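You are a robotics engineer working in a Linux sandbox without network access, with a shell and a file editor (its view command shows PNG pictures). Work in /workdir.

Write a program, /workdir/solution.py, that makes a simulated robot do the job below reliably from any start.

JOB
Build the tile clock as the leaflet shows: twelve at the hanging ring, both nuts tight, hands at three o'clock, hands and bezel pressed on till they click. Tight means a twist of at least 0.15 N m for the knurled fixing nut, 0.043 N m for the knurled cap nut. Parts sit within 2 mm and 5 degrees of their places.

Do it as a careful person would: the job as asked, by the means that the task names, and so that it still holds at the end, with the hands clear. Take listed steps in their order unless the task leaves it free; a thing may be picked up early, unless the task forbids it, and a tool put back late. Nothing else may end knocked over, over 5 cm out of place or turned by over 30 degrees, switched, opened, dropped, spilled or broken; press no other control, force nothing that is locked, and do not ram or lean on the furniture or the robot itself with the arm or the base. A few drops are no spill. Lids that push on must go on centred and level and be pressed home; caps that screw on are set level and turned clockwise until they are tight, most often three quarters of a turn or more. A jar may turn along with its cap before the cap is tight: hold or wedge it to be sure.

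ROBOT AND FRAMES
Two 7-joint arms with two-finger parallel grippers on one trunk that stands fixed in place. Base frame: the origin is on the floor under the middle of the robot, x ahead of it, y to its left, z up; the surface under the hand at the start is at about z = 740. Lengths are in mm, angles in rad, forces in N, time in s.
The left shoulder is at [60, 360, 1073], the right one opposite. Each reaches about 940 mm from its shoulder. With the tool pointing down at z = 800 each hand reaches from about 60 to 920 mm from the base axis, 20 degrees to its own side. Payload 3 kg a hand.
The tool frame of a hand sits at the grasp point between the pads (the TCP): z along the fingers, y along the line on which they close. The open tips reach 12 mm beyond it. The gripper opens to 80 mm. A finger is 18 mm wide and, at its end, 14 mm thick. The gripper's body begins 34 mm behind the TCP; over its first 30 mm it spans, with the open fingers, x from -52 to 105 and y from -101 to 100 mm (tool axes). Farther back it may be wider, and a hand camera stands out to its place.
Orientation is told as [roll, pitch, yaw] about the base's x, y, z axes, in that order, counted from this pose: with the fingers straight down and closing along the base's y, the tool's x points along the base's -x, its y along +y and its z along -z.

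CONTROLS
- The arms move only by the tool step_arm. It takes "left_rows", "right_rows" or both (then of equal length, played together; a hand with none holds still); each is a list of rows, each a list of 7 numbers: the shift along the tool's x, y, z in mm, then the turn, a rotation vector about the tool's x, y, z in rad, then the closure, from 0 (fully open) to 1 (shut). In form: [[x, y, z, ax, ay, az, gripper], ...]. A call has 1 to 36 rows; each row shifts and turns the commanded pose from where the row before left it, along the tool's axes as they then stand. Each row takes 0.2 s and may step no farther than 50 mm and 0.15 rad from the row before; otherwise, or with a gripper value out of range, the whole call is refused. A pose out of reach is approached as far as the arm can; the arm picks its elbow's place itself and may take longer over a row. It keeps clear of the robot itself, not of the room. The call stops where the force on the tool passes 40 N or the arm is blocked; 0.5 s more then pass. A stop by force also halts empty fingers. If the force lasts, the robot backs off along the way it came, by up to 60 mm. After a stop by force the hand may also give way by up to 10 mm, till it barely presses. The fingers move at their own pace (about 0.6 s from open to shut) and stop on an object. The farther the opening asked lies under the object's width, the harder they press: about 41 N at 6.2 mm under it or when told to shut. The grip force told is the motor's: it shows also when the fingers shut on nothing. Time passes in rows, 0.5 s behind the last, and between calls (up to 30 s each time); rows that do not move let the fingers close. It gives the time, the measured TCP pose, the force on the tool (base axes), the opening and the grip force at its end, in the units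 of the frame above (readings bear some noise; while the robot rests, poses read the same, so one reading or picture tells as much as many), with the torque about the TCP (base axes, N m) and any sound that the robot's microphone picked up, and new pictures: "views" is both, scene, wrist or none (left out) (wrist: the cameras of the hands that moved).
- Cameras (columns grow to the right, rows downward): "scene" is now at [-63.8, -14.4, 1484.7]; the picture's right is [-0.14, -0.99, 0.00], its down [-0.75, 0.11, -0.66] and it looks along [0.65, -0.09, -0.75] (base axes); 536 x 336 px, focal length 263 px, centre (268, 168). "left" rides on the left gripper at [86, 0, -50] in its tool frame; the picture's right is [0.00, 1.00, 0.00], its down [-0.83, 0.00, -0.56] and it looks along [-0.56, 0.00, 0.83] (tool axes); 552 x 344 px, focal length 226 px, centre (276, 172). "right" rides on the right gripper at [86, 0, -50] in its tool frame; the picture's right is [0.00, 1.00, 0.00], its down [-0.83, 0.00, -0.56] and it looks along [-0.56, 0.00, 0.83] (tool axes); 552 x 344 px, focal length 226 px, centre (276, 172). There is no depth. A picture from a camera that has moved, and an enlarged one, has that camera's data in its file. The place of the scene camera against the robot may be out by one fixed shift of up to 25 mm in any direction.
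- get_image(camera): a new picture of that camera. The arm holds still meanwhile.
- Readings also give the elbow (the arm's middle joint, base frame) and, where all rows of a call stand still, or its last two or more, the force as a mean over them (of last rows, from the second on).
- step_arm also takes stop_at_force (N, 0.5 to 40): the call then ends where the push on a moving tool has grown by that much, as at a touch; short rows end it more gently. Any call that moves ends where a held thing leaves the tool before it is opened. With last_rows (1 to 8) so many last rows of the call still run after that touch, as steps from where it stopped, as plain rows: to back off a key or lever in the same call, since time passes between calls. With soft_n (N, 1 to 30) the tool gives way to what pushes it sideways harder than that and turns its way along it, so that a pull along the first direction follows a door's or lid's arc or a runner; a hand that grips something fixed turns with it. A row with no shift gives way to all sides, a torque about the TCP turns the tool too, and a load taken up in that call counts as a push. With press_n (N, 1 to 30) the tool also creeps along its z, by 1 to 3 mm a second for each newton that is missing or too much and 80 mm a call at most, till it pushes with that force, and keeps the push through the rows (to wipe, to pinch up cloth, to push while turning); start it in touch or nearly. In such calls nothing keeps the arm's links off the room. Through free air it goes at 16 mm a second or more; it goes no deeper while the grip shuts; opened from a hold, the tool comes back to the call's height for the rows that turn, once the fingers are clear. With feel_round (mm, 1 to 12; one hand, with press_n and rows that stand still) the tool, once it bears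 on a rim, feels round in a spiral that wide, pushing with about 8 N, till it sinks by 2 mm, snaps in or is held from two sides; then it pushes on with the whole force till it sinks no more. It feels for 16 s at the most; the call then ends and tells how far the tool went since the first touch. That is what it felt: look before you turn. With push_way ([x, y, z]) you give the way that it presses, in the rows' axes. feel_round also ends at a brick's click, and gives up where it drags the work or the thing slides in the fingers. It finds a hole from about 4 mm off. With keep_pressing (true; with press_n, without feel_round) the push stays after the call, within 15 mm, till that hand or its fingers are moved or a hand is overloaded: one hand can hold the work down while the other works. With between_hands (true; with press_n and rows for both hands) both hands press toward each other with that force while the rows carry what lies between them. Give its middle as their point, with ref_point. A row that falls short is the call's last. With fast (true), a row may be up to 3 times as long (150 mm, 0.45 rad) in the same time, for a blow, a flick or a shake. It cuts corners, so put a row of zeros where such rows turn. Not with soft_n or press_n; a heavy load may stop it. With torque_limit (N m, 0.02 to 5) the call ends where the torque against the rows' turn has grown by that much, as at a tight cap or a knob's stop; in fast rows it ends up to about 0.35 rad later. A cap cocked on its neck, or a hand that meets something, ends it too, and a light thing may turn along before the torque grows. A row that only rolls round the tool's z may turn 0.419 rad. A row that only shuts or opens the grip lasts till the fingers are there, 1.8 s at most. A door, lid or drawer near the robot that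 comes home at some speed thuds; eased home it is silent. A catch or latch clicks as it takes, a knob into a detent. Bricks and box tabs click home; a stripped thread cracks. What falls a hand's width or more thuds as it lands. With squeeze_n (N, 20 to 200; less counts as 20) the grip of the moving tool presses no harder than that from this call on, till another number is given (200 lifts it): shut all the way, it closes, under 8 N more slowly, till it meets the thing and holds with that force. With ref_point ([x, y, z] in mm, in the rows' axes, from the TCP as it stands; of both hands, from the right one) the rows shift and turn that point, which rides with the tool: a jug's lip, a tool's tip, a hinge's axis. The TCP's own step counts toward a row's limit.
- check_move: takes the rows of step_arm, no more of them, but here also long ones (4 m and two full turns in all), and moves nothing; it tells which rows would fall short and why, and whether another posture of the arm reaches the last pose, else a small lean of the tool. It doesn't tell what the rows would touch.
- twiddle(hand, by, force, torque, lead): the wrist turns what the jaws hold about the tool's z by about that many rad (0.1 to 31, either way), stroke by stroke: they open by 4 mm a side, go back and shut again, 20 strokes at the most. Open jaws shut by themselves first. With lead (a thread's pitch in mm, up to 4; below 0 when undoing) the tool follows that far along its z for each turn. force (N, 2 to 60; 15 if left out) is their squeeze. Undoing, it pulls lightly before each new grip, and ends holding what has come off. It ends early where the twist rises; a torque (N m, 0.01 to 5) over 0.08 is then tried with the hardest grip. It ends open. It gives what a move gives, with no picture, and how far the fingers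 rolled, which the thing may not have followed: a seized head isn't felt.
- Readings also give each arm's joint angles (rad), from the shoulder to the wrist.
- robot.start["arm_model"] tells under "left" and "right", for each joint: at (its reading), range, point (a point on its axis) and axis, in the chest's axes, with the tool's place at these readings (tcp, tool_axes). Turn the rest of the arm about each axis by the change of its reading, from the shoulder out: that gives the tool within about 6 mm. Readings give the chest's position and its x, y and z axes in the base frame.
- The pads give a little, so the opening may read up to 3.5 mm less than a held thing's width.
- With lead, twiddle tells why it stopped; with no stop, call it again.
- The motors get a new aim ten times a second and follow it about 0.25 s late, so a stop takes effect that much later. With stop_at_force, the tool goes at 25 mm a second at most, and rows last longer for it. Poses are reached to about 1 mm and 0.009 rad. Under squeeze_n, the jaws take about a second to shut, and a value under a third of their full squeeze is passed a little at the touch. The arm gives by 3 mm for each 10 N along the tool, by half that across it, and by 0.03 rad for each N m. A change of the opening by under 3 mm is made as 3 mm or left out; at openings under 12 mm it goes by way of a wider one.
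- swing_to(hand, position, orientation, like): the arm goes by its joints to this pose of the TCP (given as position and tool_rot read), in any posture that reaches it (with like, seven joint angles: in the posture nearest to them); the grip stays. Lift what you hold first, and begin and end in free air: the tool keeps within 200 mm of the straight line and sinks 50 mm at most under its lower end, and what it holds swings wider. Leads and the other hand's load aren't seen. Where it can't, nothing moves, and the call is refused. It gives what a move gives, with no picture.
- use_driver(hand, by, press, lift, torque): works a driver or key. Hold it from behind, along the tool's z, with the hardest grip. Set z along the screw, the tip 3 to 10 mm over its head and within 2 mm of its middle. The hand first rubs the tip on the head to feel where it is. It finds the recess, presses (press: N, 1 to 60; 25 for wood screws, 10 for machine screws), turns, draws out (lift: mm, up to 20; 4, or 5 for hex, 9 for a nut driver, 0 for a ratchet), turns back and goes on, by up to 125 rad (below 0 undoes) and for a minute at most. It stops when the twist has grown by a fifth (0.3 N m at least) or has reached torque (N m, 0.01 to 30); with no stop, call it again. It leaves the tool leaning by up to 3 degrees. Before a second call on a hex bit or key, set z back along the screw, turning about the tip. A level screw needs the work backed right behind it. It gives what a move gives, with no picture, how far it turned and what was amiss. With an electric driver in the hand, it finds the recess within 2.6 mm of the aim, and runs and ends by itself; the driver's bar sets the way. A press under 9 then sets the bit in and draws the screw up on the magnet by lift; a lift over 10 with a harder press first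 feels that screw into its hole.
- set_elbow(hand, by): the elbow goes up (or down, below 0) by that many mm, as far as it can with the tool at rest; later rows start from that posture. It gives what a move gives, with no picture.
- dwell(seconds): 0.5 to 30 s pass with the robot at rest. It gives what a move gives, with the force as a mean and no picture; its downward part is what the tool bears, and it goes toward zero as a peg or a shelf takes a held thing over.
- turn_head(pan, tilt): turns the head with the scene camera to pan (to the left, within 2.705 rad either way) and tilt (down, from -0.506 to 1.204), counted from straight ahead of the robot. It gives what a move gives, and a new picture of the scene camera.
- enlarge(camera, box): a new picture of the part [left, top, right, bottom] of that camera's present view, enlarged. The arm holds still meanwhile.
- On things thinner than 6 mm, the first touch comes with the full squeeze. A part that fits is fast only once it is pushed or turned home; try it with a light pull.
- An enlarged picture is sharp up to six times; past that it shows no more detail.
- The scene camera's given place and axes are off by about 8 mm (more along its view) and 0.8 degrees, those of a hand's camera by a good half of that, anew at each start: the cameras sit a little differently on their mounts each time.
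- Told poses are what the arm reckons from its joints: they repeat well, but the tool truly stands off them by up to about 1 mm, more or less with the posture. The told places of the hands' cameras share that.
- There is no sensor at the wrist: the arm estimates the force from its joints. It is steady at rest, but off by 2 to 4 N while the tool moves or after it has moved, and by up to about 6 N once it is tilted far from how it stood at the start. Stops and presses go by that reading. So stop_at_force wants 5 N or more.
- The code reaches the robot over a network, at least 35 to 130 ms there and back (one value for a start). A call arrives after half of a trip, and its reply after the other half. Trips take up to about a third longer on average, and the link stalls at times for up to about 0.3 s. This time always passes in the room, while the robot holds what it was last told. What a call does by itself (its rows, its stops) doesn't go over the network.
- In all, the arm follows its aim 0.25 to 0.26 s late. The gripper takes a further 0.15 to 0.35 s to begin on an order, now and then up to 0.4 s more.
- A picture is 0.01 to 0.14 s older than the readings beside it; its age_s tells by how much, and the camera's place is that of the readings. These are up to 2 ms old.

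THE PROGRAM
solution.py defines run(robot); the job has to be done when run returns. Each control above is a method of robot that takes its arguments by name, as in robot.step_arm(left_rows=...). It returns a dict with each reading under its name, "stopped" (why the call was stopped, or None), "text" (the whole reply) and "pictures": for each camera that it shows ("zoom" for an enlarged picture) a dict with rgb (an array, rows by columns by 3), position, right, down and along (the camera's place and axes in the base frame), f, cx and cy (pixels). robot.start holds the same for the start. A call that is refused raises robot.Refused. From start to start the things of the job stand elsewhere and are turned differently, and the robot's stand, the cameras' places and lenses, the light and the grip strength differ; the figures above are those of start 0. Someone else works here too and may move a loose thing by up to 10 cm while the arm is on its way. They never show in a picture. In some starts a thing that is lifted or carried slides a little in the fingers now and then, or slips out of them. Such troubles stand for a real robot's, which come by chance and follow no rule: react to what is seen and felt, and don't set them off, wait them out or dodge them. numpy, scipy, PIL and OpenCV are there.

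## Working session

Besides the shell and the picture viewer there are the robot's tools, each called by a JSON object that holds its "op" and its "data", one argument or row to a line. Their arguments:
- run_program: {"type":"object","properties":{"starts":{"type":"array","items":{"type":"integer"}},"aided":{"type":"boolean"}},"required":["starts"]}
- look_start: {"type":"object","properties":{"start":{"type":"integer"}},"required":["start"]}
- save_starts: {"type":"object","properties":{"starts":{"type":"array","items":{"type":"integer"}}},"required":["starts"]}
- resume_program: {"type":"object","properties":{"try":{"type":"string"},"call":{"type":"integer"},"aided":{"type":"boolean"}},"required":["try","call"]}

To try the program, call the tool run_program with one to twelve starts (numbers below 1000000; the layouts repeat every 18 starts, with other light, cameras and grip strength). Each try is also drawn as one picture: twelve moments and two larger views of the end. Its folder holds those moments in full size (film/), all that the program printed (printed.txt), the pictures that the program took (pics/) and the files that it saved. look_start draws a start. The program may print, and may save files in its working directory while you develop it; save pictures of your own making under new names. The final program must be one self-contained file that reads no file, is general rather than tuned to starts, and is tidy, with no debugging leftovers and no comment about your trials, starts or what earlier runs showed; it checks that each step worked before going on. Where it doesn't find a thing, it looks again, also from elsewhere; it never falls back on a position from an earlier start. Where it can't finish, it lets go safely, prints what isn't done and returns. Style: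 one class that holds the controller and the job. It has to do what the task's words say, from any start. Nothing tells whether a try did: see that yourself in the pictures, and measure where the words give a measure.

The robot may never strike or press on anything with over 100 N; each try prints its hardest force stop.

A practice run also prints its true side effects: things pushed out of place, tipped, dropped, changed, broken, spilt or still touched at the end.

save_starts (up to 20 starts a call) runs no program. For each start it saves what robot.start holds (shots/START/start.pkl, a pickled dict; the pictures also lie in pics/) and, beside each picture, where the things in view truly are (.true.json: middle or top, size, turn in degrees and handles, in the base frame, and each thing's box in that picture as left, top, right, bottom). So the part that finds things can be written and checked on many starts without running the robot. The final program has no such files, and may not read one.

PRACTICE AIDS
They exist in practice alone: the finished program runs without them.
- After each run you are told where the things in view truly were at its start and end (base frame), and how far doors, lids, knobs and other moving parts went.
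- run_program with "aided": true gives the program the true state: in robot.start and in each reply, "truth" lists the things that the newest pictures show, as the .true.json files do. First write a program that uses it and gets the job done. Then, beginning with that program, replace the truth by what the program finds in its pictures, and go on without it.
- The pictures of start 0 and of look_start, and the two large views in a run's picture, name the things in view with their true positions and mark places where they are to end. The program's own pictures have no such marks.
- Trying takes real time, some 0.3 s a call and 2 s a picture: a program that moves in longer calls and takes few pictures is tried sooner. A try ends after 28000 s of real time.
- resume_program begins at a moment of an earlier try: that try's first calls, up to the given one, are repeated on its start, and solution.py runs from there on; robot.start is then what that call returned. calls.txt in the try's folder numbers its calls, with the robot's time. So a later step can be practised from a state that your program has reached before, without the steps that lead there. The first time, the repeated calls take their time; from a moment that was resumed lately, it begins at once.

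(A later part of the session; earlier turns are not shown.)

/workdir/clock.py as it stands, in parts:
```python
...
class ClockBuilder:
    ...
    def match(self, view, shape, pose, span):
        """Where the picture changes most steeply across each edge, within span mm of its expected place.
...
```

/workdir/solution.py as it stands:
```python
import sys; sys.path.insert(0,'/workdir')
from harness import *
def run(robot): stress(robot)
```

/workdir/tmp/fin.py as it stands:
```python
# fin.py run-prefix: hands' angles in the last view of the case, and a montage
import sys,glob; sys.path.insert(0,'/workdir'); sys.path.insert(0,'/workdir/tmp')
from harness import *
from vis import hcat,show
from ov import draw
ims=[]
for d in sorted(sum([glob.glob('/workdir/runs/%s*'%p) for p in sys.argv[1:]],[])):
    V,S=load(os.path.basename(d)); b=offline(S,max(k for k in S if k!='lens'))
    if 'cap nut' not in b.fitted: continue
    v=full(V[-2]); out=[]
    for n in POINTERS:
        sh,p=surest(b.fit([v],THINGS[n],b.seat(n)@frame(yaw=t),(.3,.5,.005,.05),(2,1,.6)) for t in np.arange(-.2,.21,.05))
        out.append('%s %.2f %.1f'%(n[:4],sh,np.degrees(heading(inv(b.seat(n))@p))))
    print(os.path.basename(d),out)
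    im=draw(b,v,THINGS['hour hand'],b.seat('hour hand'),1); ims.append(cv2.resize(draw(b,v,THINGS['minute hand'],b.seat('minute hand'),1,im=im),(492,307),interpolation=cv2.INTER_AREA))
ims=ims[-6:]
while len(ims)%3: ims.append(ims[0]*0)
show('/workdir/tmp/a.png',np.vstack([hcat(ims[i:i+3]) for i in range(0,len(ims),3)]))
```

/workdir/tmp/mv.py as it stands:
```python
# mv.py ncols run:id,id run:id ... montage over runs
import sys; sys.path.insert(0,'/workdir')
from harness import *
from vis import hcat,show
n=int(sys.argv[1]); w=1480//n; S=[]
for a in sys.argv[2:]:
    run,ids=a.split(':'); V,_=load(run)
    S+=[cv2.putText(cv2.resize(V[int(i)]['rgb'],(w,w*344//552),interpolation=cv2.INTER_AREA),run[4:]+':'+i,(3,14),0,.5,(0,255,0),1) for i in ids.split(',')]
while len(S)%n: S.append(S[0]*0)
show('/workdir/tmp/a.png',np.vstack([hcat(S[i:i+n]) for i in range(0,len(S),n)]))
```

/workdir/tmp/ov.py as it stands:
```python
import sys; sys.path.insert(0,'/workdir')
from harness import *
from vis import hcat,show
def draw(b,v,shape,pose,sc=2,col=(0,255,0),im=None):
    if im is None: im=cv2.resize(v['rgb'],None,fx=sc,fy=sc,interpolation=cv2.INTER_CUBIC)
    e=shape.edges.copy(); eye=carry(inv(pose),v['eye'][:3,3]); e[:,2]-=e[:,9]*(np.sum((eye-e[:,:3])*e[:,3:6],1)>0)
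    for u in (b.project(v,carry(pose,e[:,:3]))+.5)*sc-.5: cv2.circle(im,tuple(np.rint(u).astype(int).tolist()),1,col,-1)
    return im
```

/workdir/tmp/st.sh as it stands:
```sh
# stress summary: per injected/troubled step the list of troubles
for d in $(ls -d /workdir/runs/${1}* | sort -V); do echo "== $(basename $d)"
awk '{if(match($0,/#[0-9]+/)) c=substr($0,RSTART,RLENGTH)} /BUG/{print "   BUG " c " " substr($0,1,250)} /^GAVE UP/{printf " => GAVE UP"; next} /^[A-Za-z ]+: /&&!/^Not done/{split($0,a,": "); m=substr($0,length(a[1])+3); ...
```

{"op": "run_program", "data": {
  "starts": [72,73,75,76,78,79,81,82,84,85,87,88]
}}

```text
start 72: the program ran to its end; ended at 3378 s after 1901 calls; force stops 6, the hardest at 40 N; side effects: none; picture: runs/065_start72/film.png
truly, at the start (base frame, mm): round walnut clock case middle [574.0, -77.0, 770.0], turned -97.0 degrees; hour one tile middle [549.0, -252.0, 745.0], turned -66.0 degrees; hour two tile middle [512.0, -338.0, 745.0], turned -39.0 degrees; hour three tile middle [767.0, -30.0, 745.0], turned -116.0 degrees; hour four tile middle [649.0, -255.0, 745.0], turned -110.0 degrees; hour five tile middle [716.0, -389.0, 745.0], turned -154.0 degrees; hour six tile middle [682.0, 110.0, 745.0], turned 139.0 degrees; hour seven tile middle [775.0, -158.0, 745.0], turned -83.0 degrees; hour eight tile middle [815.0, 240.0, 745.0], turned -103.0 degrees; hour nine tile middle [611.0, -352.0, 745.0], turned -71.0 degrees; hour ten tile middle [567.0, 131.0, 745.0], turned -56.0 degrees; hour eleven tile middle [456.0, 100.0, 745.0], turned 19.0 degrees; hour twelve tile middle [645.0, 237.0, 745.0], turned 84.0 degrees; blue centre disc middle [522.0, 375.0, 760.0], turned -86.0 degrees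; thick steel washer middle [519.0, 313.0, 758.0], turned -86.0 degrees; knurled fixing nut middle [567.0, 316.0, 757.0], turned -86.0 degrees
truly, at the end (base frame, mm): round walnut clock case middle [555.0, -40.0, 770.0], turned -100.0 degrees; hour one tile middle [589.0, -79.0, 765.0], turned -130.0 degrees; hour two tile middle [562.0, -98.0, 765.0], turned -160.0 degrees; hour three tile middle [528.0, -101.0, 765.0], turned 170.0 degrees; hour four tile middle [498.0, -87.0, 765.0], turned 140.0 degrees; hour five tile middle [479.0, -59.0, 765.0], turned 110.0 degrees; hour six tile middle [476.0, -26.0, 765.0], turned 79.0 degrees; hour seven tile middle [490.0, 5.0, 765.0], turned 50.0 degrees; hour eight tile middle [518.0, 24.0, 765.0], turned 20.0 degrees; hour nine tile middle [551.0, 26.0, 765.0], turned -10.0 degrees; hour ten tile middle [582.0, 12.0, 765.0], turned -40.0 degrees; hour eleven tile middle [601.0, -15.0, 765.0], turned -71.0 degrees; hour twelve tile middle [604.0, -49.0, 765.0], turned -100.0 degrees; blue centre disc middle [540.0, -37.0, 768.0], turned -145.0 degrees; knurled fixing nut middle [540.0, -37.0, 778.0], turned 177.0 degrees; short spade hand middle [536.0, -57.0, 786.0], turned -99.0 degrees
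fitted 17 calls 1901 real 3900

start 73: the program ran to its end; ended at 1949 s after 1216 calls; force stops 0; side effects: none; picture: runs/065_start73/film.png
truly, at the start (base frame, mm): round walnut clock case middle [646.0, -73.0, 770.0], turned -83.0 degrees; hour one tile middle [466.0, -128.0, 745.0], turned -72.0 degrees; hour two tile middle [447.0, -288.0, 745.0], turned -82.0 degrees; hour three tile middle [634.0, 131.0, 745.0], turned -96.0 degrees; hour four tile middle [650.0, -244.0, 745.0], turned -111.0 degrees; hour five tile middle [774.0, -377.0, 745.0], turned 84.0 degrees; hour six tile middle [723.0, 102.0, 745.0], turned -56.0 degrees; hour seven tile middle [741.0, -245.0, 745.0], turned -84.0 degrees; hour eight tile middle [781.0, 213.0, 745.0], turned -91.0 degrees; hour nine tile middle [643.0, -359.0, 745.0], turned 162.0 degrees; hour ten tile middle [462.0, 197.0, 745.0], turned -158.0 degrees; hour eleven tile middle [448.0, 40.0, 745.0], turned -88.0 degrees; hour twelve tile middle [595.0, 216.0, 745.0], turned -12.0 degrees; blue centre disc middle [513.0, 378.0, 760.0], turned -79.0 degrees; thick steel washer middle [517.0, 315.0, 758.0], turned -79.0 degrees; knurled fixing nut middle [564.0, 325.0, 757.0], turned -79.0 degrees
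truly, at the end (base frame, mm): round walnut clock case middle [670.0, -12.0, 770.0], turned -84.0 degrees; hour one tile middle [713.0, -40.0, 765.0], turned -114.0 degrees; hour two tile middle [691.0, -66.0, 765.0], turned -144.0 degrees; hour three tile middle [660.0, -78.0, 765.0], turned -174.0 degrees; hour four tile middle [627.0, -72.0, 765.0], turned 156.0 degrees; hour five tile middle [601.0, -51.0, 765.0], turned 126.0 degrees; hour six tile middle [589.0, -20.0, 765.0], turned 96.0 degrees; hour seven tile middle [595.0, 13.0, 765.0], turned 66.0 degrees; hour eight tile middle [616.0, 39.0, 765.0], turned 36.0 degrees; hour nine tile middle [647.0, 51.0, 765.0], turned 6.0 degrees; hour ten tile middle [680.0, 45.0, 765.0], turned -24.0 degrees; hour eleven tile middle [706.0, 24.0, 765.0], turned -54.0 degrees; hour twelve tile middle [718.0, -7.0, 765.0], turned -84.0 degrees; blue centre disc middle [654.0, -13.0, 768.0], turned -122.0 degrees; knurled fixing nut middle [654.0, -13.0, 778.0], turned -142.0 degrees; short spade hand middle [656.0, -34.0, 786.0], turned -85.0 degrees
fitted 19 calls 1216 real 2281

start 75: the program ran to its end; ended at 2030 s after 1318 calls; force stops 3, the hardest at 40 N; side effects: none; picture: runs/065_start75/film.png
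truly, at the start (base frame, mm): round walnut clock case middle [648.0, -83.0, 770.0], turned -87.0 degrees; hour one tile middle [443.0, -149.0, 745.0], turned -79.0 degrees; hour two tile middle [499.0, -248.0, 745.0], turned -126.0 degrees; hour three tile middle [698.0, 100.0, 745.0], turned -90.0 degrees; hour four tile middle [692.0, -241.0, 745.0], turned 10.0 degrees; hour five tile middle [817.0, -341.0, 745.0], turned 160.0 degrees; hour six tile middle [828.0, 98.0, 745.0], turned -65.0 degrees; hour seven tile middle [771.0, -258.0, 745.0], turned -112.0 degrees; hour eight tile middle [814.0, 206.0, 745.0], turned -91.0 degrees; hour nine tile middle [683.0, -321.0, 745.0], turned 96.0 degrees; hour ten tile middle [557.0, 200.0, 745.0], turned -125.0 degrees; hour eleven tile middle [581.0, 100.0, 745.0], turned -41.0 degrees; hour twelve tile middle [739.0, 172.0, 745.0], turned -91.0 degrees; blue centre disc middle [520.0, 385.0, 760.0], turned -87.0 degrees; thick steel washer middle [515.0, 322.0, 758.0], turned -87.0 degrees; knurled fixing nut middle [563.0, 325.0, 757.0], turned -87.0 degrees
truly, at the end (base frame, mm): round walnut clock case middle [646.0, -85.0, 770.0], turned -90.0 degrees; hour one tile middle [687.0, -117.0, 765.0], turned -120.0 degrees; hour two tile middle [663.0, -140.0, 765.0], turned -150.0 degrees; hour three tile middle [630.0, -149.0, 765.0], turned -180.0 degrees; hour four tile middle [598.0, -141.0, 765.0], turned 150.0 degrees; hour five tile middle [574.0, -117.0, 765.0], turned 120.0 degrees; hour six tile middle [566.0, -85.0, 765.0], turned 90.0 degrees; hour seven tile middle [574.0, -52.0, 765.0], turned 60.0 degrees; hour eight tile middle [598.0, -29.0, 765.0], turned 30.0 degrees; hour nine tile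 middle [630.0, -20.0, 765.0], turned 0.0 degrees; hour ten tile middle [662.0, -28.0, 765.0], turned -30.0 degrees; hour eleven tile middle [686.0, -52.0, 765.0], turned -60.0 degrees; hour twelve tile middle [695.0, -85.0, 765.0], turned -89.0 degrees; blue centre disc middle [631.0, -85.0, 768.0], turned -112.0 degrees; thick steel washer middle [630.0, -84.0, 773.0], turned -174.0 degrees; knurled fixing nut middle [630.0, -85.0, 778.0], turned 132.0 degrees
fitted 16 calls 1318 real 2145

start 76: the program ran to its end; ended at 2392 s after 1375 calls; force stops 0; side effects: none; picture: runs/065_start76/film.png
truly, at the start (base frame, mm): round walnut clock case middle [665.0, -48.0, 770.0], turned -89.0 degrees; hour one tile middle [475.0, -174.0, 745.0], turned 21.0 degrees; hour two tile middle [397.0, -302.0, 745.0], turned 85.0 degrees; hour three tile middle [622.0, 118.0, 745.0], turned 172.0 degrees; hour four tile middle [621.0, -230.0, 745.0], turned -86.0 degrees; hour five tile middle [734.0, -389.0, 745.0], turned -8.0 degrees; hour six tile middle [696.0, 102.0, 745.0], turned -96.0 degrees; hour seven tile middle [735.0, -216.0, 745.0], turned -110.0 degrees; hour eight tile middle [747.0, 183.0, 745.0], turned -123.0 degrees; hour nine tile middle [640.0, -314.0, 745.0], turned -36.0 degrees; hour ten tile middle [507.0, 158.0, 745.0], turned 39.0 degrees; hour eleven tile middle [418.0, 46.0, 745.0], turned 33.0 degrees; hour twelve tile middle [647.0, 199.0, 745.0], turned -86.0 degrees; blue centre disc middle [595.0, 330.0, 760.0], turned -92.0 degrees; thick steel washer middle [585.0, 268.0, 758.0], turned -92.0 degrees; knurled fixing nut middle [633.0, 266.0, 757.0], turned -92.0 degrees
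truly, at the end (base frame, mm): round walnut clock case middle [665.0, -97.0, 770.0], turned -90.0 degrees; hour one tile middle [705.0, -130.0, 765.0], turned -121.0 degrees; hour two tile middle [681.0, -154.0, 765.0], turned -150.0 degrees; hour three tile middle [649.0, -162.0, 765.0], turned 180.0 degrees; hour four tile middle [617.0, -153.0, 765.0], turned 150.0 degrees; hour five tile middle [593.0, -129.0, 765.0], turned 120.0 degrees; hour six tile middle [585.0, -97.0, 765.0], turned 90.0 degrees; hour seven tile middle [594.0, -64.0, 765.0], turned 60.0 degrees; hour eight tile middle [618.0, -41.0, 765.0], turned 30.0 degrees; hour nine tile middle [650.0, -33.0, 765.0], turned 0.0 degrees; hour ten tile middle [682.0, -41.0, 765.0], turned -30.0 degrees; hour eleven tile middle [705.0, -65.0, 765.0], turned -60.0 degrees; hour twelve tile middle [714.0, -97.0, 765.0], turned -90.0 degrees; blue centre disc middle [649.0, -97.0, 768.0], turned -104.0 degrees; knurled fixing nut middle [649.0, -97.0, 778.0], turned 99.0 degrees; short spade hand middle [649.0, -118.0, 786.0], turned -91.0 degrees
fitted 19 calls 1375 real 2719

start 78: the program ran to its end; ended at 2457 s after 1666 calls; force stops 0; side effects: none; picture: runs/065_start78/film.png
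truly, at the start (base frame, mm): round walnut clock case middle [602.0, -61.0, 770.0], turned -93.0 degrees; hour one tile middle [404.0, -183.0, 745.0], turned 32.0 degrees; hour two tile middle [590.0, -357.0, 745.0], turned -34.0 degrees; hour three tile middle [640.0, 123.0, 745.0], turned -110.0 degrees; hour four tile middle [629.0, -245.0, 745.0], turned -93.0 degrees; hour five tile middle [817.0, -306.0, 745.0], turned -85.0 degrees; hour six tile middle [744.0, 153.0, 745.0], turned -90.0 degrees; hour seven tile middle [709.0, -264.0, 745.0], turned -112.0 degrees; hour eight tile middle [724.0, 232.0, 745.0], turned 165.0 degrees; hour nine tile middle [693.0, -338.0, 745.0], turned 105.0 degrees; hour ten tile middle [496.0, 237.0, 745.0], turned 12.0 degrees; hour eleven tile middle [561.0, 112.0, 745.0], turned -71.0 degrees; hour twelve tile middle [574.0, 216.0, 745.0], turned -12.0 degrees; blue centre disc middle [558.0, 371.0, 760.0], turned -83.0 degrees; thick steel washer middle [557.0, 309.0, 758.0], turned -83.0 degrees; knurled fixing nut middle [605.0, 314.0, 757.0], turned -83.0 degrees
truly, at the end (base frame, mm): round walnut clock case middle [495.0, -147.0, 770.0], turned -95.0 degrees; hour one tile middle [532.0, -182.0, 765.0], turned -125.0 degrees; hour two tile middle [507.0, -204.0, 765.0], turned -155.0 degrees; hour three tile middle [474.0, -210.0, 765.0], turned 175.0 degrees; hour four tile middle [442.0, -199.0, 765.0], turned 145.0 degrees; hour five tile middle [421.0, -173.0, 765.0], turned 115.0 degrees; hour six tile middle [415.0, -140.0, 765.0], turned 85.0 degrees; hour seven tile middle [426.0, -109.0, 765.0], turned 56.0 degrees; hour eight tile middle [451.0, -87.0, 765.0], turned 25.0 degrees; hour nine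 tile middle [485.0, -81.0, 765.0], turned -5.0 degrees; hour ten tile middle [516.0, -93.0, 765.0], turned -35.0 degrees; hour eleven tile middle [537.0, -118.0, 765.0], turned -65.0 degrees; hour twelve tile middle [543.0, -151.0, 765.0], turned -95.0 degrees; blue centre disc middle [479.0, -145.0, 768.0], turned -133.0 degrees; knurled fixing nut middle [479.0, -146.0, 778.0], turned 176.0 degrees; short spade hand middle [477.0, -166.0, 786.0], turned -95.0 degrees
fitted 19 calls 1666 real 2688

start 79: the program ran to its end; ended at 2206 s after 1447 calls; force stops 2, the hardest at 40 N; side effects: none; picture: runs/065_start79/film.png
truly, at the start (base frame, mm): round walnut clock case middle [623.0, -71.0, 770.0], turned -96.0 degrees; hour one tile middle [444.0, -198.0, 745.0], turned -106.0 degrees; hour two tile middle [451.0, -332.0, 745.0], turned -74.0 degrees; hour three tile middle [675.0, 102.0, 745.0], turned -70.0 degrees; hour four tile middle [600.0, -237.0, 745.0], turned -109.0 degrees; hour five tile middle [838.0, -284.0, 745.0], turned -62.0 degrees; hour six tile middle [766.0, 106.0, 745.0], turned 58.0 degrees; hour seven tile middle [689.0, -245.0, 745.0], turned -90.0 degrees; hour eight tile middle [729.0, 219.0, 745.0], turned 65.0 degrees; hour nine tile middle [616.0, -356.0, 745.0], turned 173.0 degrees; hour ten tile middle [378.0, 75.0, 745.0], turned -87.0 degrees; hour eleven tile middle [593.0, 104.0, 745.0], turned -79.0 degrees; hour twelve tile middle [587.0, 224.0, 745.0], turned 146.0 degrees; blue centre disc middle [488.0, 383.0, 760.0], turned -95.0 degrees; thick steel washer middle [475.0, 322.0, 758.0], turned -95.0 degrees; knurled fixing nut middle [523.0, 318.0, 757.0], turned -95.0 degrees
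truly, at the end (base frame, mm): round walnut clock case middle [594.0, -51.0, 770.0], turned -98.0 degrees; hour one tile middle [629.0, -89.0, 765.0], turned -128.0 degrees; hour two tile middle [603.0, -109.0, 765.0], turned -158.0 degrees; hour three tile middle [570.0, -113.0, 765.0], turned 172.0 degrees; hour four tile middle [539.0, -100.0, 765.0], turned 142.0 degrees; hour five tile middle [518.0, -74.0, 765.0], turned 112.0 degrees; hour six tile middle [514.0, -40.0, 765.0], turned 82.0 degrees; hour seven tile middle [527.0, -9.0, 765.0], turned 52.0 degrees; hour eight tile middle [554.0, 11.0, 765.0], turned 22.0 degrees; hour nine tile middle [587.0, 15.0, 765.0], turned -8.0 degrees; hour ten tile middle [619.0, 2.0, 765.0], turned -38.0 degrees; hour eleven tile middle [638.0, -25.0, 765.0], turned -68.0 degrees; hour twelve tile middle [642.0, -58.0, 765.0], turned -98.0 degrees; blue centre disc middle [579.0, -49.0, 768.0], turned -111.0 degrees; thick steel washer middle [578.0, -49.0, 773.0], turned -120.0 degrees; knurled fixing nut middle [578.0, -49.0, 778.0], turned 140.0 degrees
fitted 19 calls 1447 real 2325

start 81: the program ran to its end; ended at 2378 s after 1455 calls; force stops 2, the hardest at 40 N; side effects: none; picture: runs/065_start81/film.png
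truly, at the start (base frame, mm): round walnut clock case middle [746.0, -56.0, 770.0], turned -92.0 degrees; hour one tile middle [563.0, -222.0, 745.0], turned -88.0 degrees; hour two tile middle [575.0, -304.0, 745.0], turned 88.0 degrees; hour three tile middle [747.0, 125.0, 745.0], turned -100.0 degrees; hour four tile middle [755.0, -234.0, 745.0], turned -122.0 degrees; hour five tile middle [851.0, -373.0, 745.0], turned -72.0 degrees; hour six tile middle [826.0, 113.0, 745.0], turned -65.0 degrees; hour seven tile middle [861.0, -248.0, 745.0], turned -88.0 degrees; hour eight tile middle [827.0, 208.0, 745.0], turned -121.0 degrees; hour nine tile middle [739.0, -324.0, 745.0], turned -68.0 degrees; hour ten tile middle [544.0, 177.0, 745.0], turned -62.0 degrees; hour eleven tile middle [510.0, 44.0, 745.0], turned 91.0 degrees; hour twelve tile middle [676.0, 105.0, 745.0], turned -88.0 degrees; blue centre disc middle [757.0, 355.0, 760.0], turned -75.0 degrees; thick steel washer middle [766.0, 293.0, 758.0], turned -75.0 degrees; knurled fixing nut middle [812.0, 306.0, 757.0], turned -75.0 degrees
truly, at the end (base frame, mm): round walnut clock case middle [650.0, -154.0, 770.0], turned -95.0 degrees; hour one tile middle [688.0, -189.0, 765.0], turned -125.0 degrees; hour two tile middle [662.0, -211.0, 765.0], turned -155.0 degrees; hour three tile middle [629.0, -217.0, 765.0], turned 175.0 degrees; hour four tile middle [598.0, -206.0, 765.0], turned 145.0 degrees; hour five tile middle [576.0, -180.0, 765.0], turned 115.0 degrees; hour six tile middle [570.0, -147.0, 765.0], turned 85.0 degrees; hour seven tile middle [581.0, -116.0, 765.0], turned 55.0 degrees; hour eight tile middle [607.0, -94.0, 765.0], turned 25.0 degrees; hour nine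 tile middle [639.0, -88.0, 765.0], turned -4.0 degrees; hour ten tile middle [671.0, -100.0, 765.0], turned -35.0 degrees; hour eleven tile middle [693.0, -125.0, 765.0], turned -65.0 degrees; hour twelve tile middle [699.0, -158.0, 765.0], turned -95.0 degrees; blue centre disc middle [635.0, -153.0, 768.0], turned -133.0 degrees; knurled fixing nut middle [634.0, -153.0, 778.0], turned -175.0 degrees; short spade hand middle [633.0, -173.0, 786.0], turned -95.0 degrees
fitted 19 calls 1455 real 2555

start 82: the program ran to its end; ended at 2078 s after 1313 calls; force stops 1, the hardest at 40 N; side effects: none; picture: runs/065_start82/film.png
truly, at the start (base frame, mm): round walnut clock case middle [601.0, -78.0, 770.0], turned -95.0 degrees; hour one tile middle [486.0, -270.0, 745.0], turned 71.0 degrees; hour two tile middle [540.0, -368.0, 745.0], turned 92.0 degrees; hour three tile middle [595.0, 123.0, 745.0], turned 44.0 degrees; hour four tile middle [584.0, -259.0, 745.0], turned -90.0 degrees; hour five tile middle [731.0, -339.0, 745.0], turned -49.0 degrees; hour six tile middle [731.0, 111.0, 745.0], turned 9.0 degrees; hour seven tile middle [694.0, -243.0, 745.0], turned -88.0 degrees; hour eight tile middle [746.0, 201.0, 745.0], turned 134.0 degrees; hour nine tile middle [616.0, -390.0, 745.0], turned 97.0 degrees; hour ten tile middle [504.0, 219.0, 745.0], turned -6.0 degrees; hour eleven tile middle [410.0, 85.0, 745.0], turned 175.0 degrees; hour twelve tile middle [635.0, 218.0, 745.0], turned -134.0 degrees; blue centre disc middle [622.0, 387.0, 760.0], turned -100.0 degrees; thick steel washer middle [603.0, 327.0, 758.0], turned -100.0 degrees; knurled fixing nut middle [650.0, 319.0, 757.0], turned -100.0 degrees
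truly, at the end (base frame, mm): round walnut clock case middle [615.0, -32.0, 770.0], turned -97.0 degrees; hour one tile middle [650.0, -69.0, 765.0], turned -128.0 degrees; hour two tile middle [624.0, -90.0, 765.0], turned -157.0 degrees; hour three tile middle [591.0, -94.0, 765.0], turned 173.0 degrees; hour four tile middle [560.0, -82.0, 765.0], turned 143.0 degrees; hour five tile middle [539.0, -55.0, 765.0], turned 113.0 degrees; hour six tile middle [535.0, -22.0, 765.0], turned 83.0 degrees; hour seven tile middle [547.0, 9.0, 765.0], turned 53.0 degrees; hour eight tile middle [573.0, 29.0, 765.0], turned 23.0 degrees; hour nine tile middle [607.0, 34.0, 765.0], turned -7.0 degrees; hour ten tile middle [637.0, 21.0, 765.0], turned -37.0 degrees; hour eleven tile middle [658.0, -5.0, 765.0], turned -67.0 degrees; hour twelve tile middle [663.0, -39.0, 765.0], turned -97.0 degrees; blue centre disc middle [599.0, -30.0, 768.0], turned -76.0 degrees; knurled fixing nut middle [599.0, -30.0, 778.0], turned -171.0 degrees; short spade hand middle [596.0, -51.0, 786.0], turned -97.0 degrees
fitted 19 calls 1313 real 2348

start 84: the program ran to its end; ended at 2394 s after 1565 calls; force stops 0; side effects: none; picture: runs/065_start84/film.png
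truly, at the start (base frame, mm): round walnut clock case middle [707.0, -3.0, 770.0], turned -88.0 degrees; hour one tile middle [600.0, -164.0, 745.0], turned -77.0 degrees; hour two tile middle [519.0, -229.0, 745.0], turned -71.0 degrees; hour three tile middle [705.0, 199.0, 745.0], turned -88.0 degrees; hour four tile middle [701.0, -180.0, 745.0], turned -136.0 degrees; hour five tile middle [878.0, -314.0, 745.0], turned 4.0 degrees; hour six tile middle [777.0, 153.0, 745.0], turned -89.0 degrees; hour seven tile middle [820.0, -185.0, 745.0], turned -103.0 degrees; hour eight tile middle [872.0, 253.0, 745.0], turned 55.0 degrees; hour nine tile middle [703.0, -266.0, 745.0], turned -66.0 degrees; hour ten tile middle [613.0, 165.0, 745.0], turned -34.0 degrees; hour eleven tile middle [523.0, 151.0, 745.0], turned -53.0 degrees; hour twelve tile middle [654.0, 272.0, 745.0], turned -95.0 degrees; blue centre disc middle [696.0, 442.0, 760.0], turned -98.0 degrees; thick steel washer middle [680.0, 381.0, 758.0], turned -98.0 degrees; knurled fixing nut middle [728.0, 375.0, 757.0], turned -98.0 degrees
truly, at the end (base frame, mm): round walnut clock case middle [708.0, -2.0, 770.0], turned -88.0 degrees; hour one tile middle [749.0, -33.0, 765.0], turned -118.0 degrees; hour two tile middle [726.0, -57.0, 765.0], turned -148.0 degrees; hour three tile middle [694.0, -67.0, 765.0], turned -179.0 degrees; hour four tile middle [661.0, -60.0, 765.0], turned 152.0 degrees; hour five tile middle [637.0, -37.0, 765.0], turned 122.0 degrees; hour six tile middle [628.0, -5.0, 765.0], turned 92.0 degrees; hour seven tile middle [635.0, 28.0, 765.0], turned 62.0 degrees; hour eight tile middle [658.0, 52.0, 765.0], turned 32.0 degrees; hour nine tile middle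 [690.0, 62.0, 765.0], turned 2.0 degrees; hour ten tile middle [723.0, 54.0, 765.0], turned -28.0 degrees; hour eleven tile middle [747.0, 31.0, 765.0], turned -58.0 degrees; hour twelve tile middle [757.0, -1.0, 765.0], turned -88.0 degrees; blue centre disc middle [692.0, -3.0, 768.0], turned -131.0 degrees; knurled fixing nut middle [692.0, -3.0, 778.0], turned 167.0 degrees; short spade hand middle [693.0, -23.0, 786.0], turned -88.0 degrees
fitted 19 calls 1565 real 2571

start 85: the program ran to its end; ended at 2022 s after 1293 calls; force stops 1, the hardest at 40 N; side effects: none; picture: runs/065_start85/film.png
truly, at the start (base frame, mm): round walnut clock case middle [590.0, -71.0, 770.0], turned -83.0 degrees; hour one tile middle [509.0, -277.0, 745.0], turned 100.0 degrees; hour two tile middle [533.0, -342.0, 745.0], turned -91.0 degrees; hour three tile middle [648.0, 139.0, 745.0], turned -72.0 degrees; hour four tile middle [638.0, -240.0, 745.0], turned -115.0 degrees; hour five tile middle [725.0, -337.0, 745.0], turned -71.0 degrees; hour six tile middle [762.0, 121.0, 745.0], turned -73.0 degrees; hour seven tile middle [731.0, -248.0, 745.0], turned -79.0 degrees; hour eight tile middle [840.0, 185.0, 745.0], turned 7.0 degrees; hour nine tile middle [633.0, -333.0, 745.0], turned -75.0 degrees; hour ten tile middle [397.0, 148.0, 745.0], turned -148.0 degrees; hour eleven tile middle [497.0, 113.0, 745.0], turned -65.0 degrees; hour twelve tile middle [588.0, 233.0, 745.0], turned 163.0 degrees; blue centre disc middle [625.0, 394.0, 760.0], turned -98.0 degrees; thick steel washer middle [608.0, 334.0, 758.0], turned -98.0 degrees; knurled fixing nut middle [656.0, 327.0, 757.0], turned -98.0 degrees
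truly, at the end (base frame, mm): round walnut clock case middle [603.0, -115.0, 770.0], turned -84.0 degrees; hour one tile middle [646.0, -143.0, 765.0], turned -114.0 degrees; hour two tile middle [625.0, -169.0, 765.0], turned -144.0 degrees; hour three tile middle [594.0, -181.0, 765.0], turned -174.0 degrees; hour four tile middle [561.0, -176.0, 765.0], turned 156.0 degrees; hour five tile middle [535.0, -155.0, 765.0], turned 126.0 degrees; hour six tile middle [523.0, -124.0, 765.0], turned 97.0 degrees; hour seven tile middle [528.0, -91.0, 765.0], turned 66.0 degrees; hour eight tile middle [549.0, -65.0, 765.0], turned 36.0 degrees; hour nine tile middle [580.0, -53.0, 765.0], turned 6.0 degrees; hour ten tile middle [613.0, -58.0, 765.0], turned -24.0 degrees; hour eleven tile middle [639.0, -79.0, 765.0], turned -53.0 degrees; hour twelve tile middle [651.0, -110.0, 765.0], turned -84.0 degrees; blue centre disc middle [587.0, -117.0, 768.0], turned -133.0 degrees; knurled fixing nut middle [587.0, -117.0, 778.0], turned 139.0 degrees; short spade hand middle [589.0, -137.0, 786.0], turned -83.0 degrees
fitted 19 calls 1293 real 2205

start 87: the program ran to its end; ended at 2205 s after 1394 calls; force stops 1, the hardest at 40 N; side effects: none; picture: runs/065_start87/film.png
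truly, at the start (base frame, mm): round walnut clock case middle [664.0, -76.0, 770.0], turned -86.0 degrees; hour one tile middle [419.0, -197.0, 745.0], turned 70.0 degrees; hour two tile middle [455.0, -353.0, 745.0], turned -165.0 degrees; hour three tile middle [649.0, 100.0, 745.0], turned -97.0 degrees; hour four tile middle [569.0, -254.0, 745.0], turned -159.0 degrees; hour five tile middle [698.0, -310.0, 745.0], turned 50.0 degrees; hour six tile middle [752.0, 131.0, 745.0], turned -79.0 degrees; hour seven tile middle [707.0, -236.0, 745.0], turned -97.0 degrees; hour eight tile middle [753.0, 241.0, 745.0], turned -45.0 degrees; hour nine tile middle [589.0, -361.0, 745.0], turned -20.0 degrees; hour ten tile middle [452.0, 219.0, 745.0], turned -97.0 degrees; hour eleven tile middle [452.0, 77.0, 745.0], turned 110.0 degrees; hour twelve tile middle [668.0, 199.0, 745.0], turned 176.0 degrees; blue centre disc middle [495.0, 366.0, 760.0], turned -77.0 degrees; thick steel washer middle [501.0, 304.0, 758.0], turned -77.0 degrees; knurled fixing nut middle [547.0, 315.0, 757.0], turned -77.0 degrees
truly, at the end (base frame, mm): round walnut clock case middle [681.0, -100.0, 770.0], turned -91.0 degrees; hour one tile middle [720.0, -134.0, 765.0], turned -121.0 degrees; hour two tile middle [696.0, -156.0, 765.0], turned -151.0 degrees; hour three tile middle [663.0, -165.0, 765.0], turned 179.0 degrees; hour four tile middle [632.0, -155.0, 765.0], turned 149.0 degrees; hour five tile middle [608.0, -131.0, 765.0], turned 119.0 degrees; hour six tile middle [600.0, -98.0, 765.0], turned 89.0 degrees; hour seven tile middle [610.0, -66.0, 765.0], turned 59.0 degrees; hour eight tile middle [634.0, -43.0, 765.0], turned 29.0 degrees; hour nine tile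 middle [666.0, -35.0, 765.0], turned -1.0 degrees; hour ten tile middle [698.0, -45.0, 765.0], turned -31.0 degrees; hour eleven tile middle [721.0, -69.0, 765.0], turned -61.0 degrees; hour twelve tile middle [729.0, -102.0, 765.0], turned -91.0 degrees; blue centre disc middle [664.0, -100.0, 768.0], turned -120.0 degrees; knurled fixing nut middle [665.0, -100.0, 778.0], turned -169.0 degrees; short spade hand middle [664.0, -121.0, 786.0], turned -92.0 degrees
fitted 19 calls 1394 real 2529

start 88: the program ran to its end; ended at 2405 s after 1768 calls; force stops 2, the hardest at 40 N; side effects: none; picture: runs/065_start88/film.png
truly, at the start (base frame, mm): round walnut clock case middle [649.0, -64.0, 770.0], turned -84.0 degrees; hour one tile middle [519.0, -230.0, 745.0], turned -134.0 degrees; hour two tile middle [439.0, -400.0, 745.0], turned -14.0 degrees; hour three tile middle [603.0, 104.0, 745.0], turned -77.0 degrees; hour four tile middle [635.0, -235.0, 745.0], turned -119.0 degrees; hour five tile middle [840.0, -306.0, 745.0], turned 179.0 degrees; hour six tile middle [707.0, 98.0, 745.0], turned -82.0 degrees; hour seven tile middle [751.0, -234.0, 745.0], turned -76.0 degrees; hour eight tile middle [684.0, 224.0, 745.0], turned 106.0 degrees; hour nine tile middle [730.0, -338.0, 745.0], turned 100.0 degrees; hour ten tile middle [467.0, 174.0, 745.0], turned -126.0 degrees; hour eleven tile middle [424.0, 35.0, 745.0], turned 127.0 degrees; hour twelve tile middle [592.0, 218.0, 745.0], turned -26.0 degrees; blue centre disc middle [503.0, 365.0, 760.0], turned -71.0 degrees; thick steel washer middle [515.0, 304.0, 758.0], turned -71.0 degrees; knurled fixing nut middle [561.0, 319.0, 757.0], turned -71.0 degrees
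truly, at the end (base frame, mm): round walnut clock case middle [682.0, 66.0, 770.0], turned -92.0 degrees; hour one tile middle [722.0, 33.0, 765.0], turned -122.0 degrees; hour two tile middle [697.0, 10.0, 765.0], turned -152.0 degrees; hour three tile middle [665.0, 2.0, 765.0], turned 178.0 degrees; hour four tile middle [632.0, 12.0, 765.0], turned 148.0 degrees; hour five tile middle [611.0, -187.0, 765.0], turned 175.0 degrees; hour six tile middle [601.0, 68.0, 765.0], turned 89.0 degrees; hour seven tile middle [611.0, 101.0, 765.0], turned 59.0 degrees; hour eight tile middle [635.0, 123.0, 765.0], turned 28.0 degrees; hour nine tile middle [668.0, 131.0, 765.0], turned -2.0 degrees; hour ten tile middle [700.0, 122.0, 765.0], turned -32.0 degrees; hour eleven tile middle [723.0, 97.0, 765.0], turned -62.0 degrees; hour twelve tile middle [731.0, 65.0, 765.0], turned -92.0 degrees; blue centre disc middle [666.0, 67.0, 768.0], turned -106.0 degrees; knurled fixing nut middle [666.0, 67.0, 778.0], turned -158.0 degrees; short spade hand middle [665.0, 46.0, 786.0], turned -92.0 degrees
fitted 18 calls 1768 real 2719
```

```bash
cd /workdir && cp clock.py solution.py; grep -c INJECT runs/065*/log.txt | awk -F: '{s+=$2} END{print s, "injected"}'; bash tmp/st.sh 065 | grep -v '^$' | cut -c1-330; python3 tmp/fin.py 065 | cut -c1-90
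```

```text
153 injected
== 065_start72
  III*: #219 SLIP; #289 does not go in;
  IX: #371 is not where it was;
  I*: #448 stopped in row 9 (right hand): force on to; #476 SLIP;
  II: #527 SLIP;
  V*: #738 does not go in;
  bezel*: #1260 does not sit right;
  minute hand*: #1522 is nowhere to be seen; #1650 fingers do not meet where they should; #1781 stopped in row 5 (left hand): force on too; #1897 is nowhere to be seen; => GAVE UP
== 065_start73
== 065_start75
  I: #262 is not where it was;
  V*: #455 does not go in;
  bezel: #1056 is not where it was;
  hour hand*: #1191 is not where it was; #1230 is not where it was; #1267 stopped in row 9 (left hand): force on too; #1313 stopped in row 4 (left hand): force on too; => GAVE UP
== 065_start76
  I*: #327 fingers do not get hold of I;
  minute hand*: #1073 is not where it was;
  cap nut*: #1293 has not run down its thread;
== 065_start78
  II: #294 SLIP;
  V*: #411 SLIP; #469 SLIP;
  VIII*: #714 is nowhere to be seen;
  bezel*: #1303 does not go in; #1336 does not sit right;
== 065_start79
  III*: #246 SLIP;
  hour hand*: #1084 is not where it was; #1125 fingers do not get hold of hour hand;
  minute hand*: #1259 fingers do not meet where they should;
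== 065_start81
  X: #609 is not where it was;
  cap nut*: #1356 is not where it was;
== 065_start82
  bezel*: #935 does not sit right;
  hour hand*: #1046 fingers do not get hold of hour hand;
== 065_start84
  IX: #203 SLIP; #228 fingers do not get hold of IX; #276 SLIP;
  bezel*: #1025 SLIP;
  hour hand*: #1137 SLIP;
  minute hand*: #1256 is not where it was; #1306 fingers do not meet where they should; #1347 is not where it was;
== 065_start85
  bezel*: #938 does not sit right;
== 065_start87
  III*: #154 SLIP;
  VIII*: #546 stopped in row 2 (left hand): force on too;
== 065_start88
  V*: #541 is nowhere to be seen; #691 is nowhere to be seen; #843 is nowhere to be seen; #956 is nowhere to be seen; => GAVE UP
  minute hand*: #1592 stopped in row 4 (left hand): force on too;
065_start73 ['hour 0.58 -0.7', 'minu 0.66 -0.9']
065_start76 ['hour 0.69 -0.2', 'minu 0.77 -1.4']
065_start78 ['hour 0.65 0.1', 'minu 0.59 -0.1']
065_start79 ['hour 0.65 0.6', 'minu 0.65 0.5']
065_start81 ['hour 0.63 -0.2', 'minu 0.63 -0.5']
065_start82 ['hour 0.69 0.1', 'minu 0.69 -1.1']
065_start84 ['hour 0.65 -0.0', 'minu 0.70 -1.0']
065_start85 ['hour 0.61 0.3', 'minu 0.61 -0.2']
065_start87 ['hour 0.56 -0.3', 'minu 0.63 0.7']
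065_start88 ['hour 0.63 -0.7', 'minu 0.71 -0.8']
```

```bash
cd /workdir && awk '/INJECT hour hand/{p=1} p' runs/065_start75/log.txt | grep -v "travel\|track_case\|identify\|fit \[v[0-9]*\] \(shape\|board\)\|board\|case\|-> True\|-> \[\]\|recognise\|scan\|let_go" | awk '/fit \[v[0-9]+ v/{if(match($0,/ [01]\.[0-9][0-9] /)){s=substr($0,RSTART,RLENGTH)+0; if(s>best){best=s;bl=$0}}; next} /fit \[/{next} {if(bl){print bl; bl=""; best=0}; print}' | cut -c1-175 | head -70
```

```text
    INJECT hour hand (607.8 246.6 749.6|-26.5|0.1 0.2)
    !! convey the held thing left the tool (injected) (607.5 246.8 762.7|-26.4|0.0 0.0) [0.089, 0.592, 0.101, 2.147, -0.143, 0.408, -0.155] 
hour hand: the held thing left the tool (injected)
#1154 t1790 r1924 L recover hour hand
 #1169 t1807 r1939 R seek hour hand
  #1169 t1807 r1939 R look_round hour hand (605.4 276.4 739.4|-26.4|0.0 0.2) True
     -> [hour hand (606.8 312.9 745.7|-20.0|0.7 -1.6)]
   #1177 t1817 r1950 L pinpoint hour hand
    fit [v303 v304] hour hand 0.64 (605.0 312.9 750.3|-20.0|7.8 -0.8) d (-1.0 1.0 1.3|-0.4|-15.2 -1.0)
#1183 t1825 r1958 L install hour hand
 sits hour hand False (-397.2 -24.4 -32.4|69.9|7.8 -0.8)
 #1183 t1825 r1958 L fetch hour hand
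  plan inf left (0.0 0.0 12.7|-0.0|0.0 0.0)
  #1183 t1825 r1958 L bring hour hand
    -> False
   #1183 t1825 r1958 L slide_goal hour hand <function ClockBuilder.bring.<locals>.<lambda> at 0x7fa3d4a0efc0> 160
    -> (632.7 301.4 750.3|-20.0|0.0 0.0)
   #1183 t1825 r1959 L slide hour hand (632.7 301.4 750.3|-20.0|0.0 0.0)
    #1185 t1831 r1963 L glance hour hand
     #1187 step_arm {'stop_at_force': 7} (605.5 306.9 768.5|-87.1|0.2 -8.7) F [-0.8, 0.3, 1.9] w 0.00 | row 16 (left hand): the force on the tool changed by as much as was ask
    lower (605.1 306.0 762.6|-86.9|-0.0 -8.6) -> 5.94
    #1189 step_arm {'press_n': 12} (633.5 294.8 766.4|-86.9|0.2 -8.5) F [-3.8, -1.5, 7.4] w 0.00 | None | heard None 
    #1191 t1842 r1973 L glance hour hand
     !! glance the hour hand is not where it was (633.4 294.2 838.7|-86.8|0.2 -8.6) [-0.091, 0.449, 0.183, 2.136, 0.134, 0.543, -1.557] 
hour hand: the hour hand is not where it was
#1192 t1842 r1974 L recover hour hand
 #1206 t1859 r1990 R seek hour hand
  #1206 t1859 r1990 R look_round hour hand (632.7 301.4 739.4|-19.4|7.7 -0.9) True
     -> [hour hand (625.4 298.3 735.6|-9.1|2.4 -1.6)]
   #1214 t1870 r2001 L pinpoint hour hand
    fit [v313 v314] hour hand 0.71 (626.2 304.5 749.6|-17.4|24.8 8.9) d (-0.8 -0.5 1.2|2.1|17.7 10.9)
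#1221 t1882 r2011 L install hour hand
 sits hour hand False (-388.7 -2.7 -33.2|72.4|24.8 8.9)
 #1221 t1882 r2011 L fetch hour hand
  plan inf left (0.0 0.0 12.7|-0.0|0.0 0.0)
  #1221 t1882 r2011 L bring hour hand
    -> False
   #1221 t1882 r2011 L slide_goal hour hand <function ClockBuilder.bring.<locals>.<lambda> at 0x7fa3d4a19e40> 160
    -> (635.4 300.6 749.6|-17.4|0.0 0.0)
   #1221 t1882 r2012 L slide hour hand (635.4 300.6 749.6|-17.4|0.0 0.0)
    #1224 t1891 r2017 L glance hour hand
     #1226 step_arm {'stop_at_force': 7} (626.4 298.3 768.5|-84.9|0.0 -8.6) F [-1.3, -0.6, 2.6] w 0.00 | row 16 (left hand): the force on the tool changed by as much as was as
    lower (626.5 297.9 761.9|-84.6|-0.0 -8.6) -> 6.57
    #1228 step_arm {'press_n': 12} (636.3 292.2 765.1|-84.9|-0.1 -8.5) F [-2.9, -0.3, 6.6] w 0.00 | None | heard None 
    #1230 t1900 r2027 L glance hour hand
     !! glance the hour hand is not where it was (636.4 293.4 839.1|-84.9|0.0 -8.6) [-0.106, 0.456, 0.199, 2.126, 0.117, 0.548, -1.508] 
hour hand: the hour hand is not where it was
#1231 t1900 r2028 L recover hour hand
 #1245 t1920 r2045 R seek hour hand
  #1245 t1920 r2045 R look_round hour hand (635.4 300.6 739.4|-17.1|24.9 8.7) True
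     -> [hour hand (632.9 308.9 733.6|-13.7|10.0 -2.6)]
   #1253 t1932 r2057 L pinpoint hour hand
    fit [v323 v324] hour hand 0.59 (629.2 303.2 747.9|8.8|28.5 -1.5) d (0.3 0.5 -1.6|-1.7|5.6 -2.3)
#1260 t1941 r2064 L install hour hand
 sits hour hand False (-388.0 0.2 -34.9|98.7|28.5 -1.5)
 #1260 t1941 r2064 L fetch hour hand
  plan inf left (0.0 0.0 12.7|-0.0|0.0 0.0)
  #1260 t1941 r2064 L bring hour hand
    -> False
   #1260 t1941 r2064 L slide_goal hour hand <function ClockBuilder.bring.<locals>.<lambda> at 0x7fa3d4a19e40> 160
    -> (629.2 263.2 747.9|8.8|0.0 0.0)
   #1260 t1941 r2065 L slide hour hand (629.2 263.2 747.9|8.8|0.0 0.0)
    #1263 t1948 r2070 L glance hour hand
     #1265 step_arm {'stop_at_force': 7} (628.6 295.9 767.4|-80.4|-0.1 -8.8) F [0.2, -1.6, 2.2] w 0.00 | row 17 (left hand): the force on the tool changed by as much as was as
    lower (629.7 295.5 759.7|-80.2|0.0 -8.6) -> 7.74
    #1267 step_arm {'press_n': 12} (629.5 259.5 753.6|-80.2|-0.0 -8.2) F [-4.3, -0.2, 5.6] w 10.10 | row 9 (left hand): the force on the tool passed its limit at 40 N (the rea
    !! slide stopped in row 9 (left hand): the force on the tool passed its limit at 40 N (the readings are from after the stop); the commanded pose is now the measured one (6
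hour hand: stopped in row 9 (left hand): the force on the tool passed its limit at 40 N (the readings are from after the stop); the commanded pose is now the measured one
#1267 t1957 r2077 L recover hour hand
 #1282 t1974 r2094 R seek hour hand
```

```bash
cd /workdir && python3 tmp/mv.py 3 065_75:303,304,313,314,323,324
```

```text
(no output)
```

View /workdir/tmp/a.png

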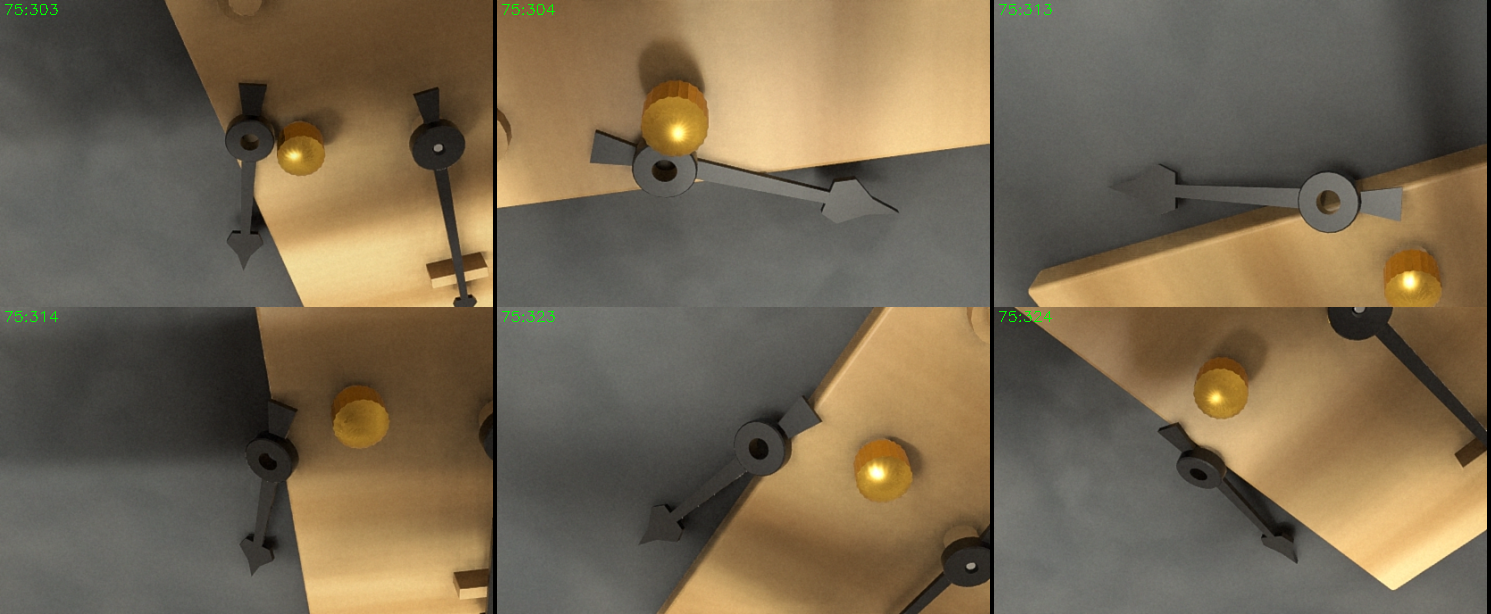

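```bash
cd /workdir && cat > tmp/ep.sh <<'EOF'
# ep.sh run 'start pattern' [lines] [skip]: condensed episode
awk "/$2/{p=1} p" runs/$(echo $1 | sed 's/_/_start/')/log.txt | grep -v "travel\|track_case\|identify\|fit \[v[0-9]*\] \(shape\|board\)\|board\|seek case\|round case\|point case\|\[case\|-> True\|-> False\|-> \[\]\|recognise\|scan\|let_go\|None (\|slide_goal\|install\|fetch\|recover\|sits\|!! \| seek \|bring\|-> (" | awk '/fit \[v[0-9]+ v/{if(match($0,/ [01]\.[0-9][0-9] /)){s=substr($0,RSTART,RLENGTH)+0; if(s>best){best=s;bl=$0}}; next} /fit \[/{next} {if(bl){print bl; bl=""; best=0}; print}' | sed 's/^ *//; s/ t[0-9]* r[0-9]*//; s/ d (.*//; s/the force on the tool//' | cut -c1-150 | tail -n +${4:-1} | head -${3:-50}
EOF
bash tmp/ep.sh 065_75 '#1267 t' 14; echo; bash tmp/ep.sh 065_72 'INJECT minute' 70
```

```text
#1282 R look_round hour hand (629.2 263.2 739.4|9.8|28.4 -1.9) True
-> [hour hand (629.3 296.8 737.6|-2.4|0.1 -0.8)]
#1290 L pinpoint hour hand
fit [v332 v333] hour hand 0.66 (628.6 296.7 740.7|-2.8|7.4 -0.8)
plan inf left (0.0 0.0 12.7|-0.0|0.0 0.0)
#1297 L draw_case_from hour hand
#1297 L slide hour hand (640.1 269.0 740.7|-2.8|0.0 0.0)
#1300 L glance hour hand
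#1302 step_arm {'stop_at_force': 7} (628.2 291.3 758.6|-93.2|-0.1 -8.7) F [-1.6, -1.2, 2.1] w 0.00 | row 18 (left hand):  changed by as much as was as
lower (628.5 290.7 753.0|-93.2|0.0 -8.6) -> 5.56
#1304 step_arm {'press_n': 12} (638.9 261.3 754.9|-93.5|-0.1 -8.5) F [-0.8, -0.2, 0.6] w 0.00 | None | heard None 
#1306 L glance hour hand
plan inf left (0.0 0.0 12.7|-0.0|0.0 0.0)
#1307 L draw_case_from hour hand

INJECT minute hand (599.7 267.4 758.4|1.0|0.5 0.1)
minute hand: the held thing left the tool (injected)
#1420 R look_round minute hand (605.9 296.2 739.4|0.9|0.5 0.1) True
-> [minute hand]
-> [minute hand]
-> [minute hand]
#1443 L draw_case_from minute hand
#1443 L look_round minute hand (605.9 296.2 739.4|0.9|0.5 0.1) False
-> [minute hand]
-> [minute hand]
-> [minute hand]
#1462 L find [minute hand] True
-> [minute hand]
-> [minute hand]
-> [minute hand]
-> [minute hand]
-> [minute hand]
-> [minute hand]
-> [minute hand]
-> [minute hand]
-> [minute hand]
minute hand: the minute hand is nowhere to be seen
#1537 R look_round minute hand (605.9 296.2 739.4|0.9|0.5 0.1) True
-> [minute hand]
-> [minute hand]
-> [minute hand]
#1560 L draw_case_from minute hand
#1560 L look_round minute hand (605.9 296.2 739.4|0.9|0.5 0.1) False
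-> [minute hand]
-> [minute hand]
-> [minute hand]
#1579 L find [minute hand] True
-> [minute hand]
-> [minute hand]
-> [minute hand]
-> [minute hand]
-> [minute hand]
-> [minute hand]
-> [minute hand]
-> [minute hand (611.2 293.5 740.2|5.4|1.7 -0.2)]
#1637 L pinpoint minute hand
fit [v534 v535] minute hand 0.57 (610.0 293.3 744.5|4.3|39.2 1.8)
plan inf left (0.0 0.0 12.7|-0.0|0.0 0.0)
#1645 L draw_case_from minute hand
#1645 L slide minute hand (610.0 253.3 744.5|4.3|0.0 0.0)
#1648 L glance minute hand
#1650 step_arm {'stop_at_force': 7} (609.5 288.1 767.9|-90.0|0.3 -8.7) F [0.5, -2.0, 0.3] w 0.00 | row 17 (left hand):  changed by as much as was aske
lower (609.7 287.6 757.9|-90.7|0.0 -8.6) -> 9.98
minute hand: the fingers do not meet the minute hand where they should
#1665 R look_round minute hand (609.7 294.7 739.4|-0.7|39.0 4.8) True
-> [minute hand]
-> [minute hand]
-> [minute hand]
#1688 L draw_case_from minute hand
#1688 L look_round minute hand (609.7 294.7 739.4|-0.7|39.0 4.8) False
-> [minute hand]
-> [minute hand]
-> [minute hand]
#1707 L find [minute hand] True
-> [minute hand]
-> [minute hand]
-> [minute hand]
-> [minute hand]
-> [minute hand]
-> [minute hand]
-> [minute hand]
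-> [minute hand (610.2 293.2 742.5|5.2|0.5 0.8)]
#1766 L pinpoint minute hand
fit [v609 v610] minute hand 0.57 (611.4 293.4 741.8|5.2|32.1 0.1)
plan inf left (0.0 0.0 12.7|-0.0|0.0 0.0)
```

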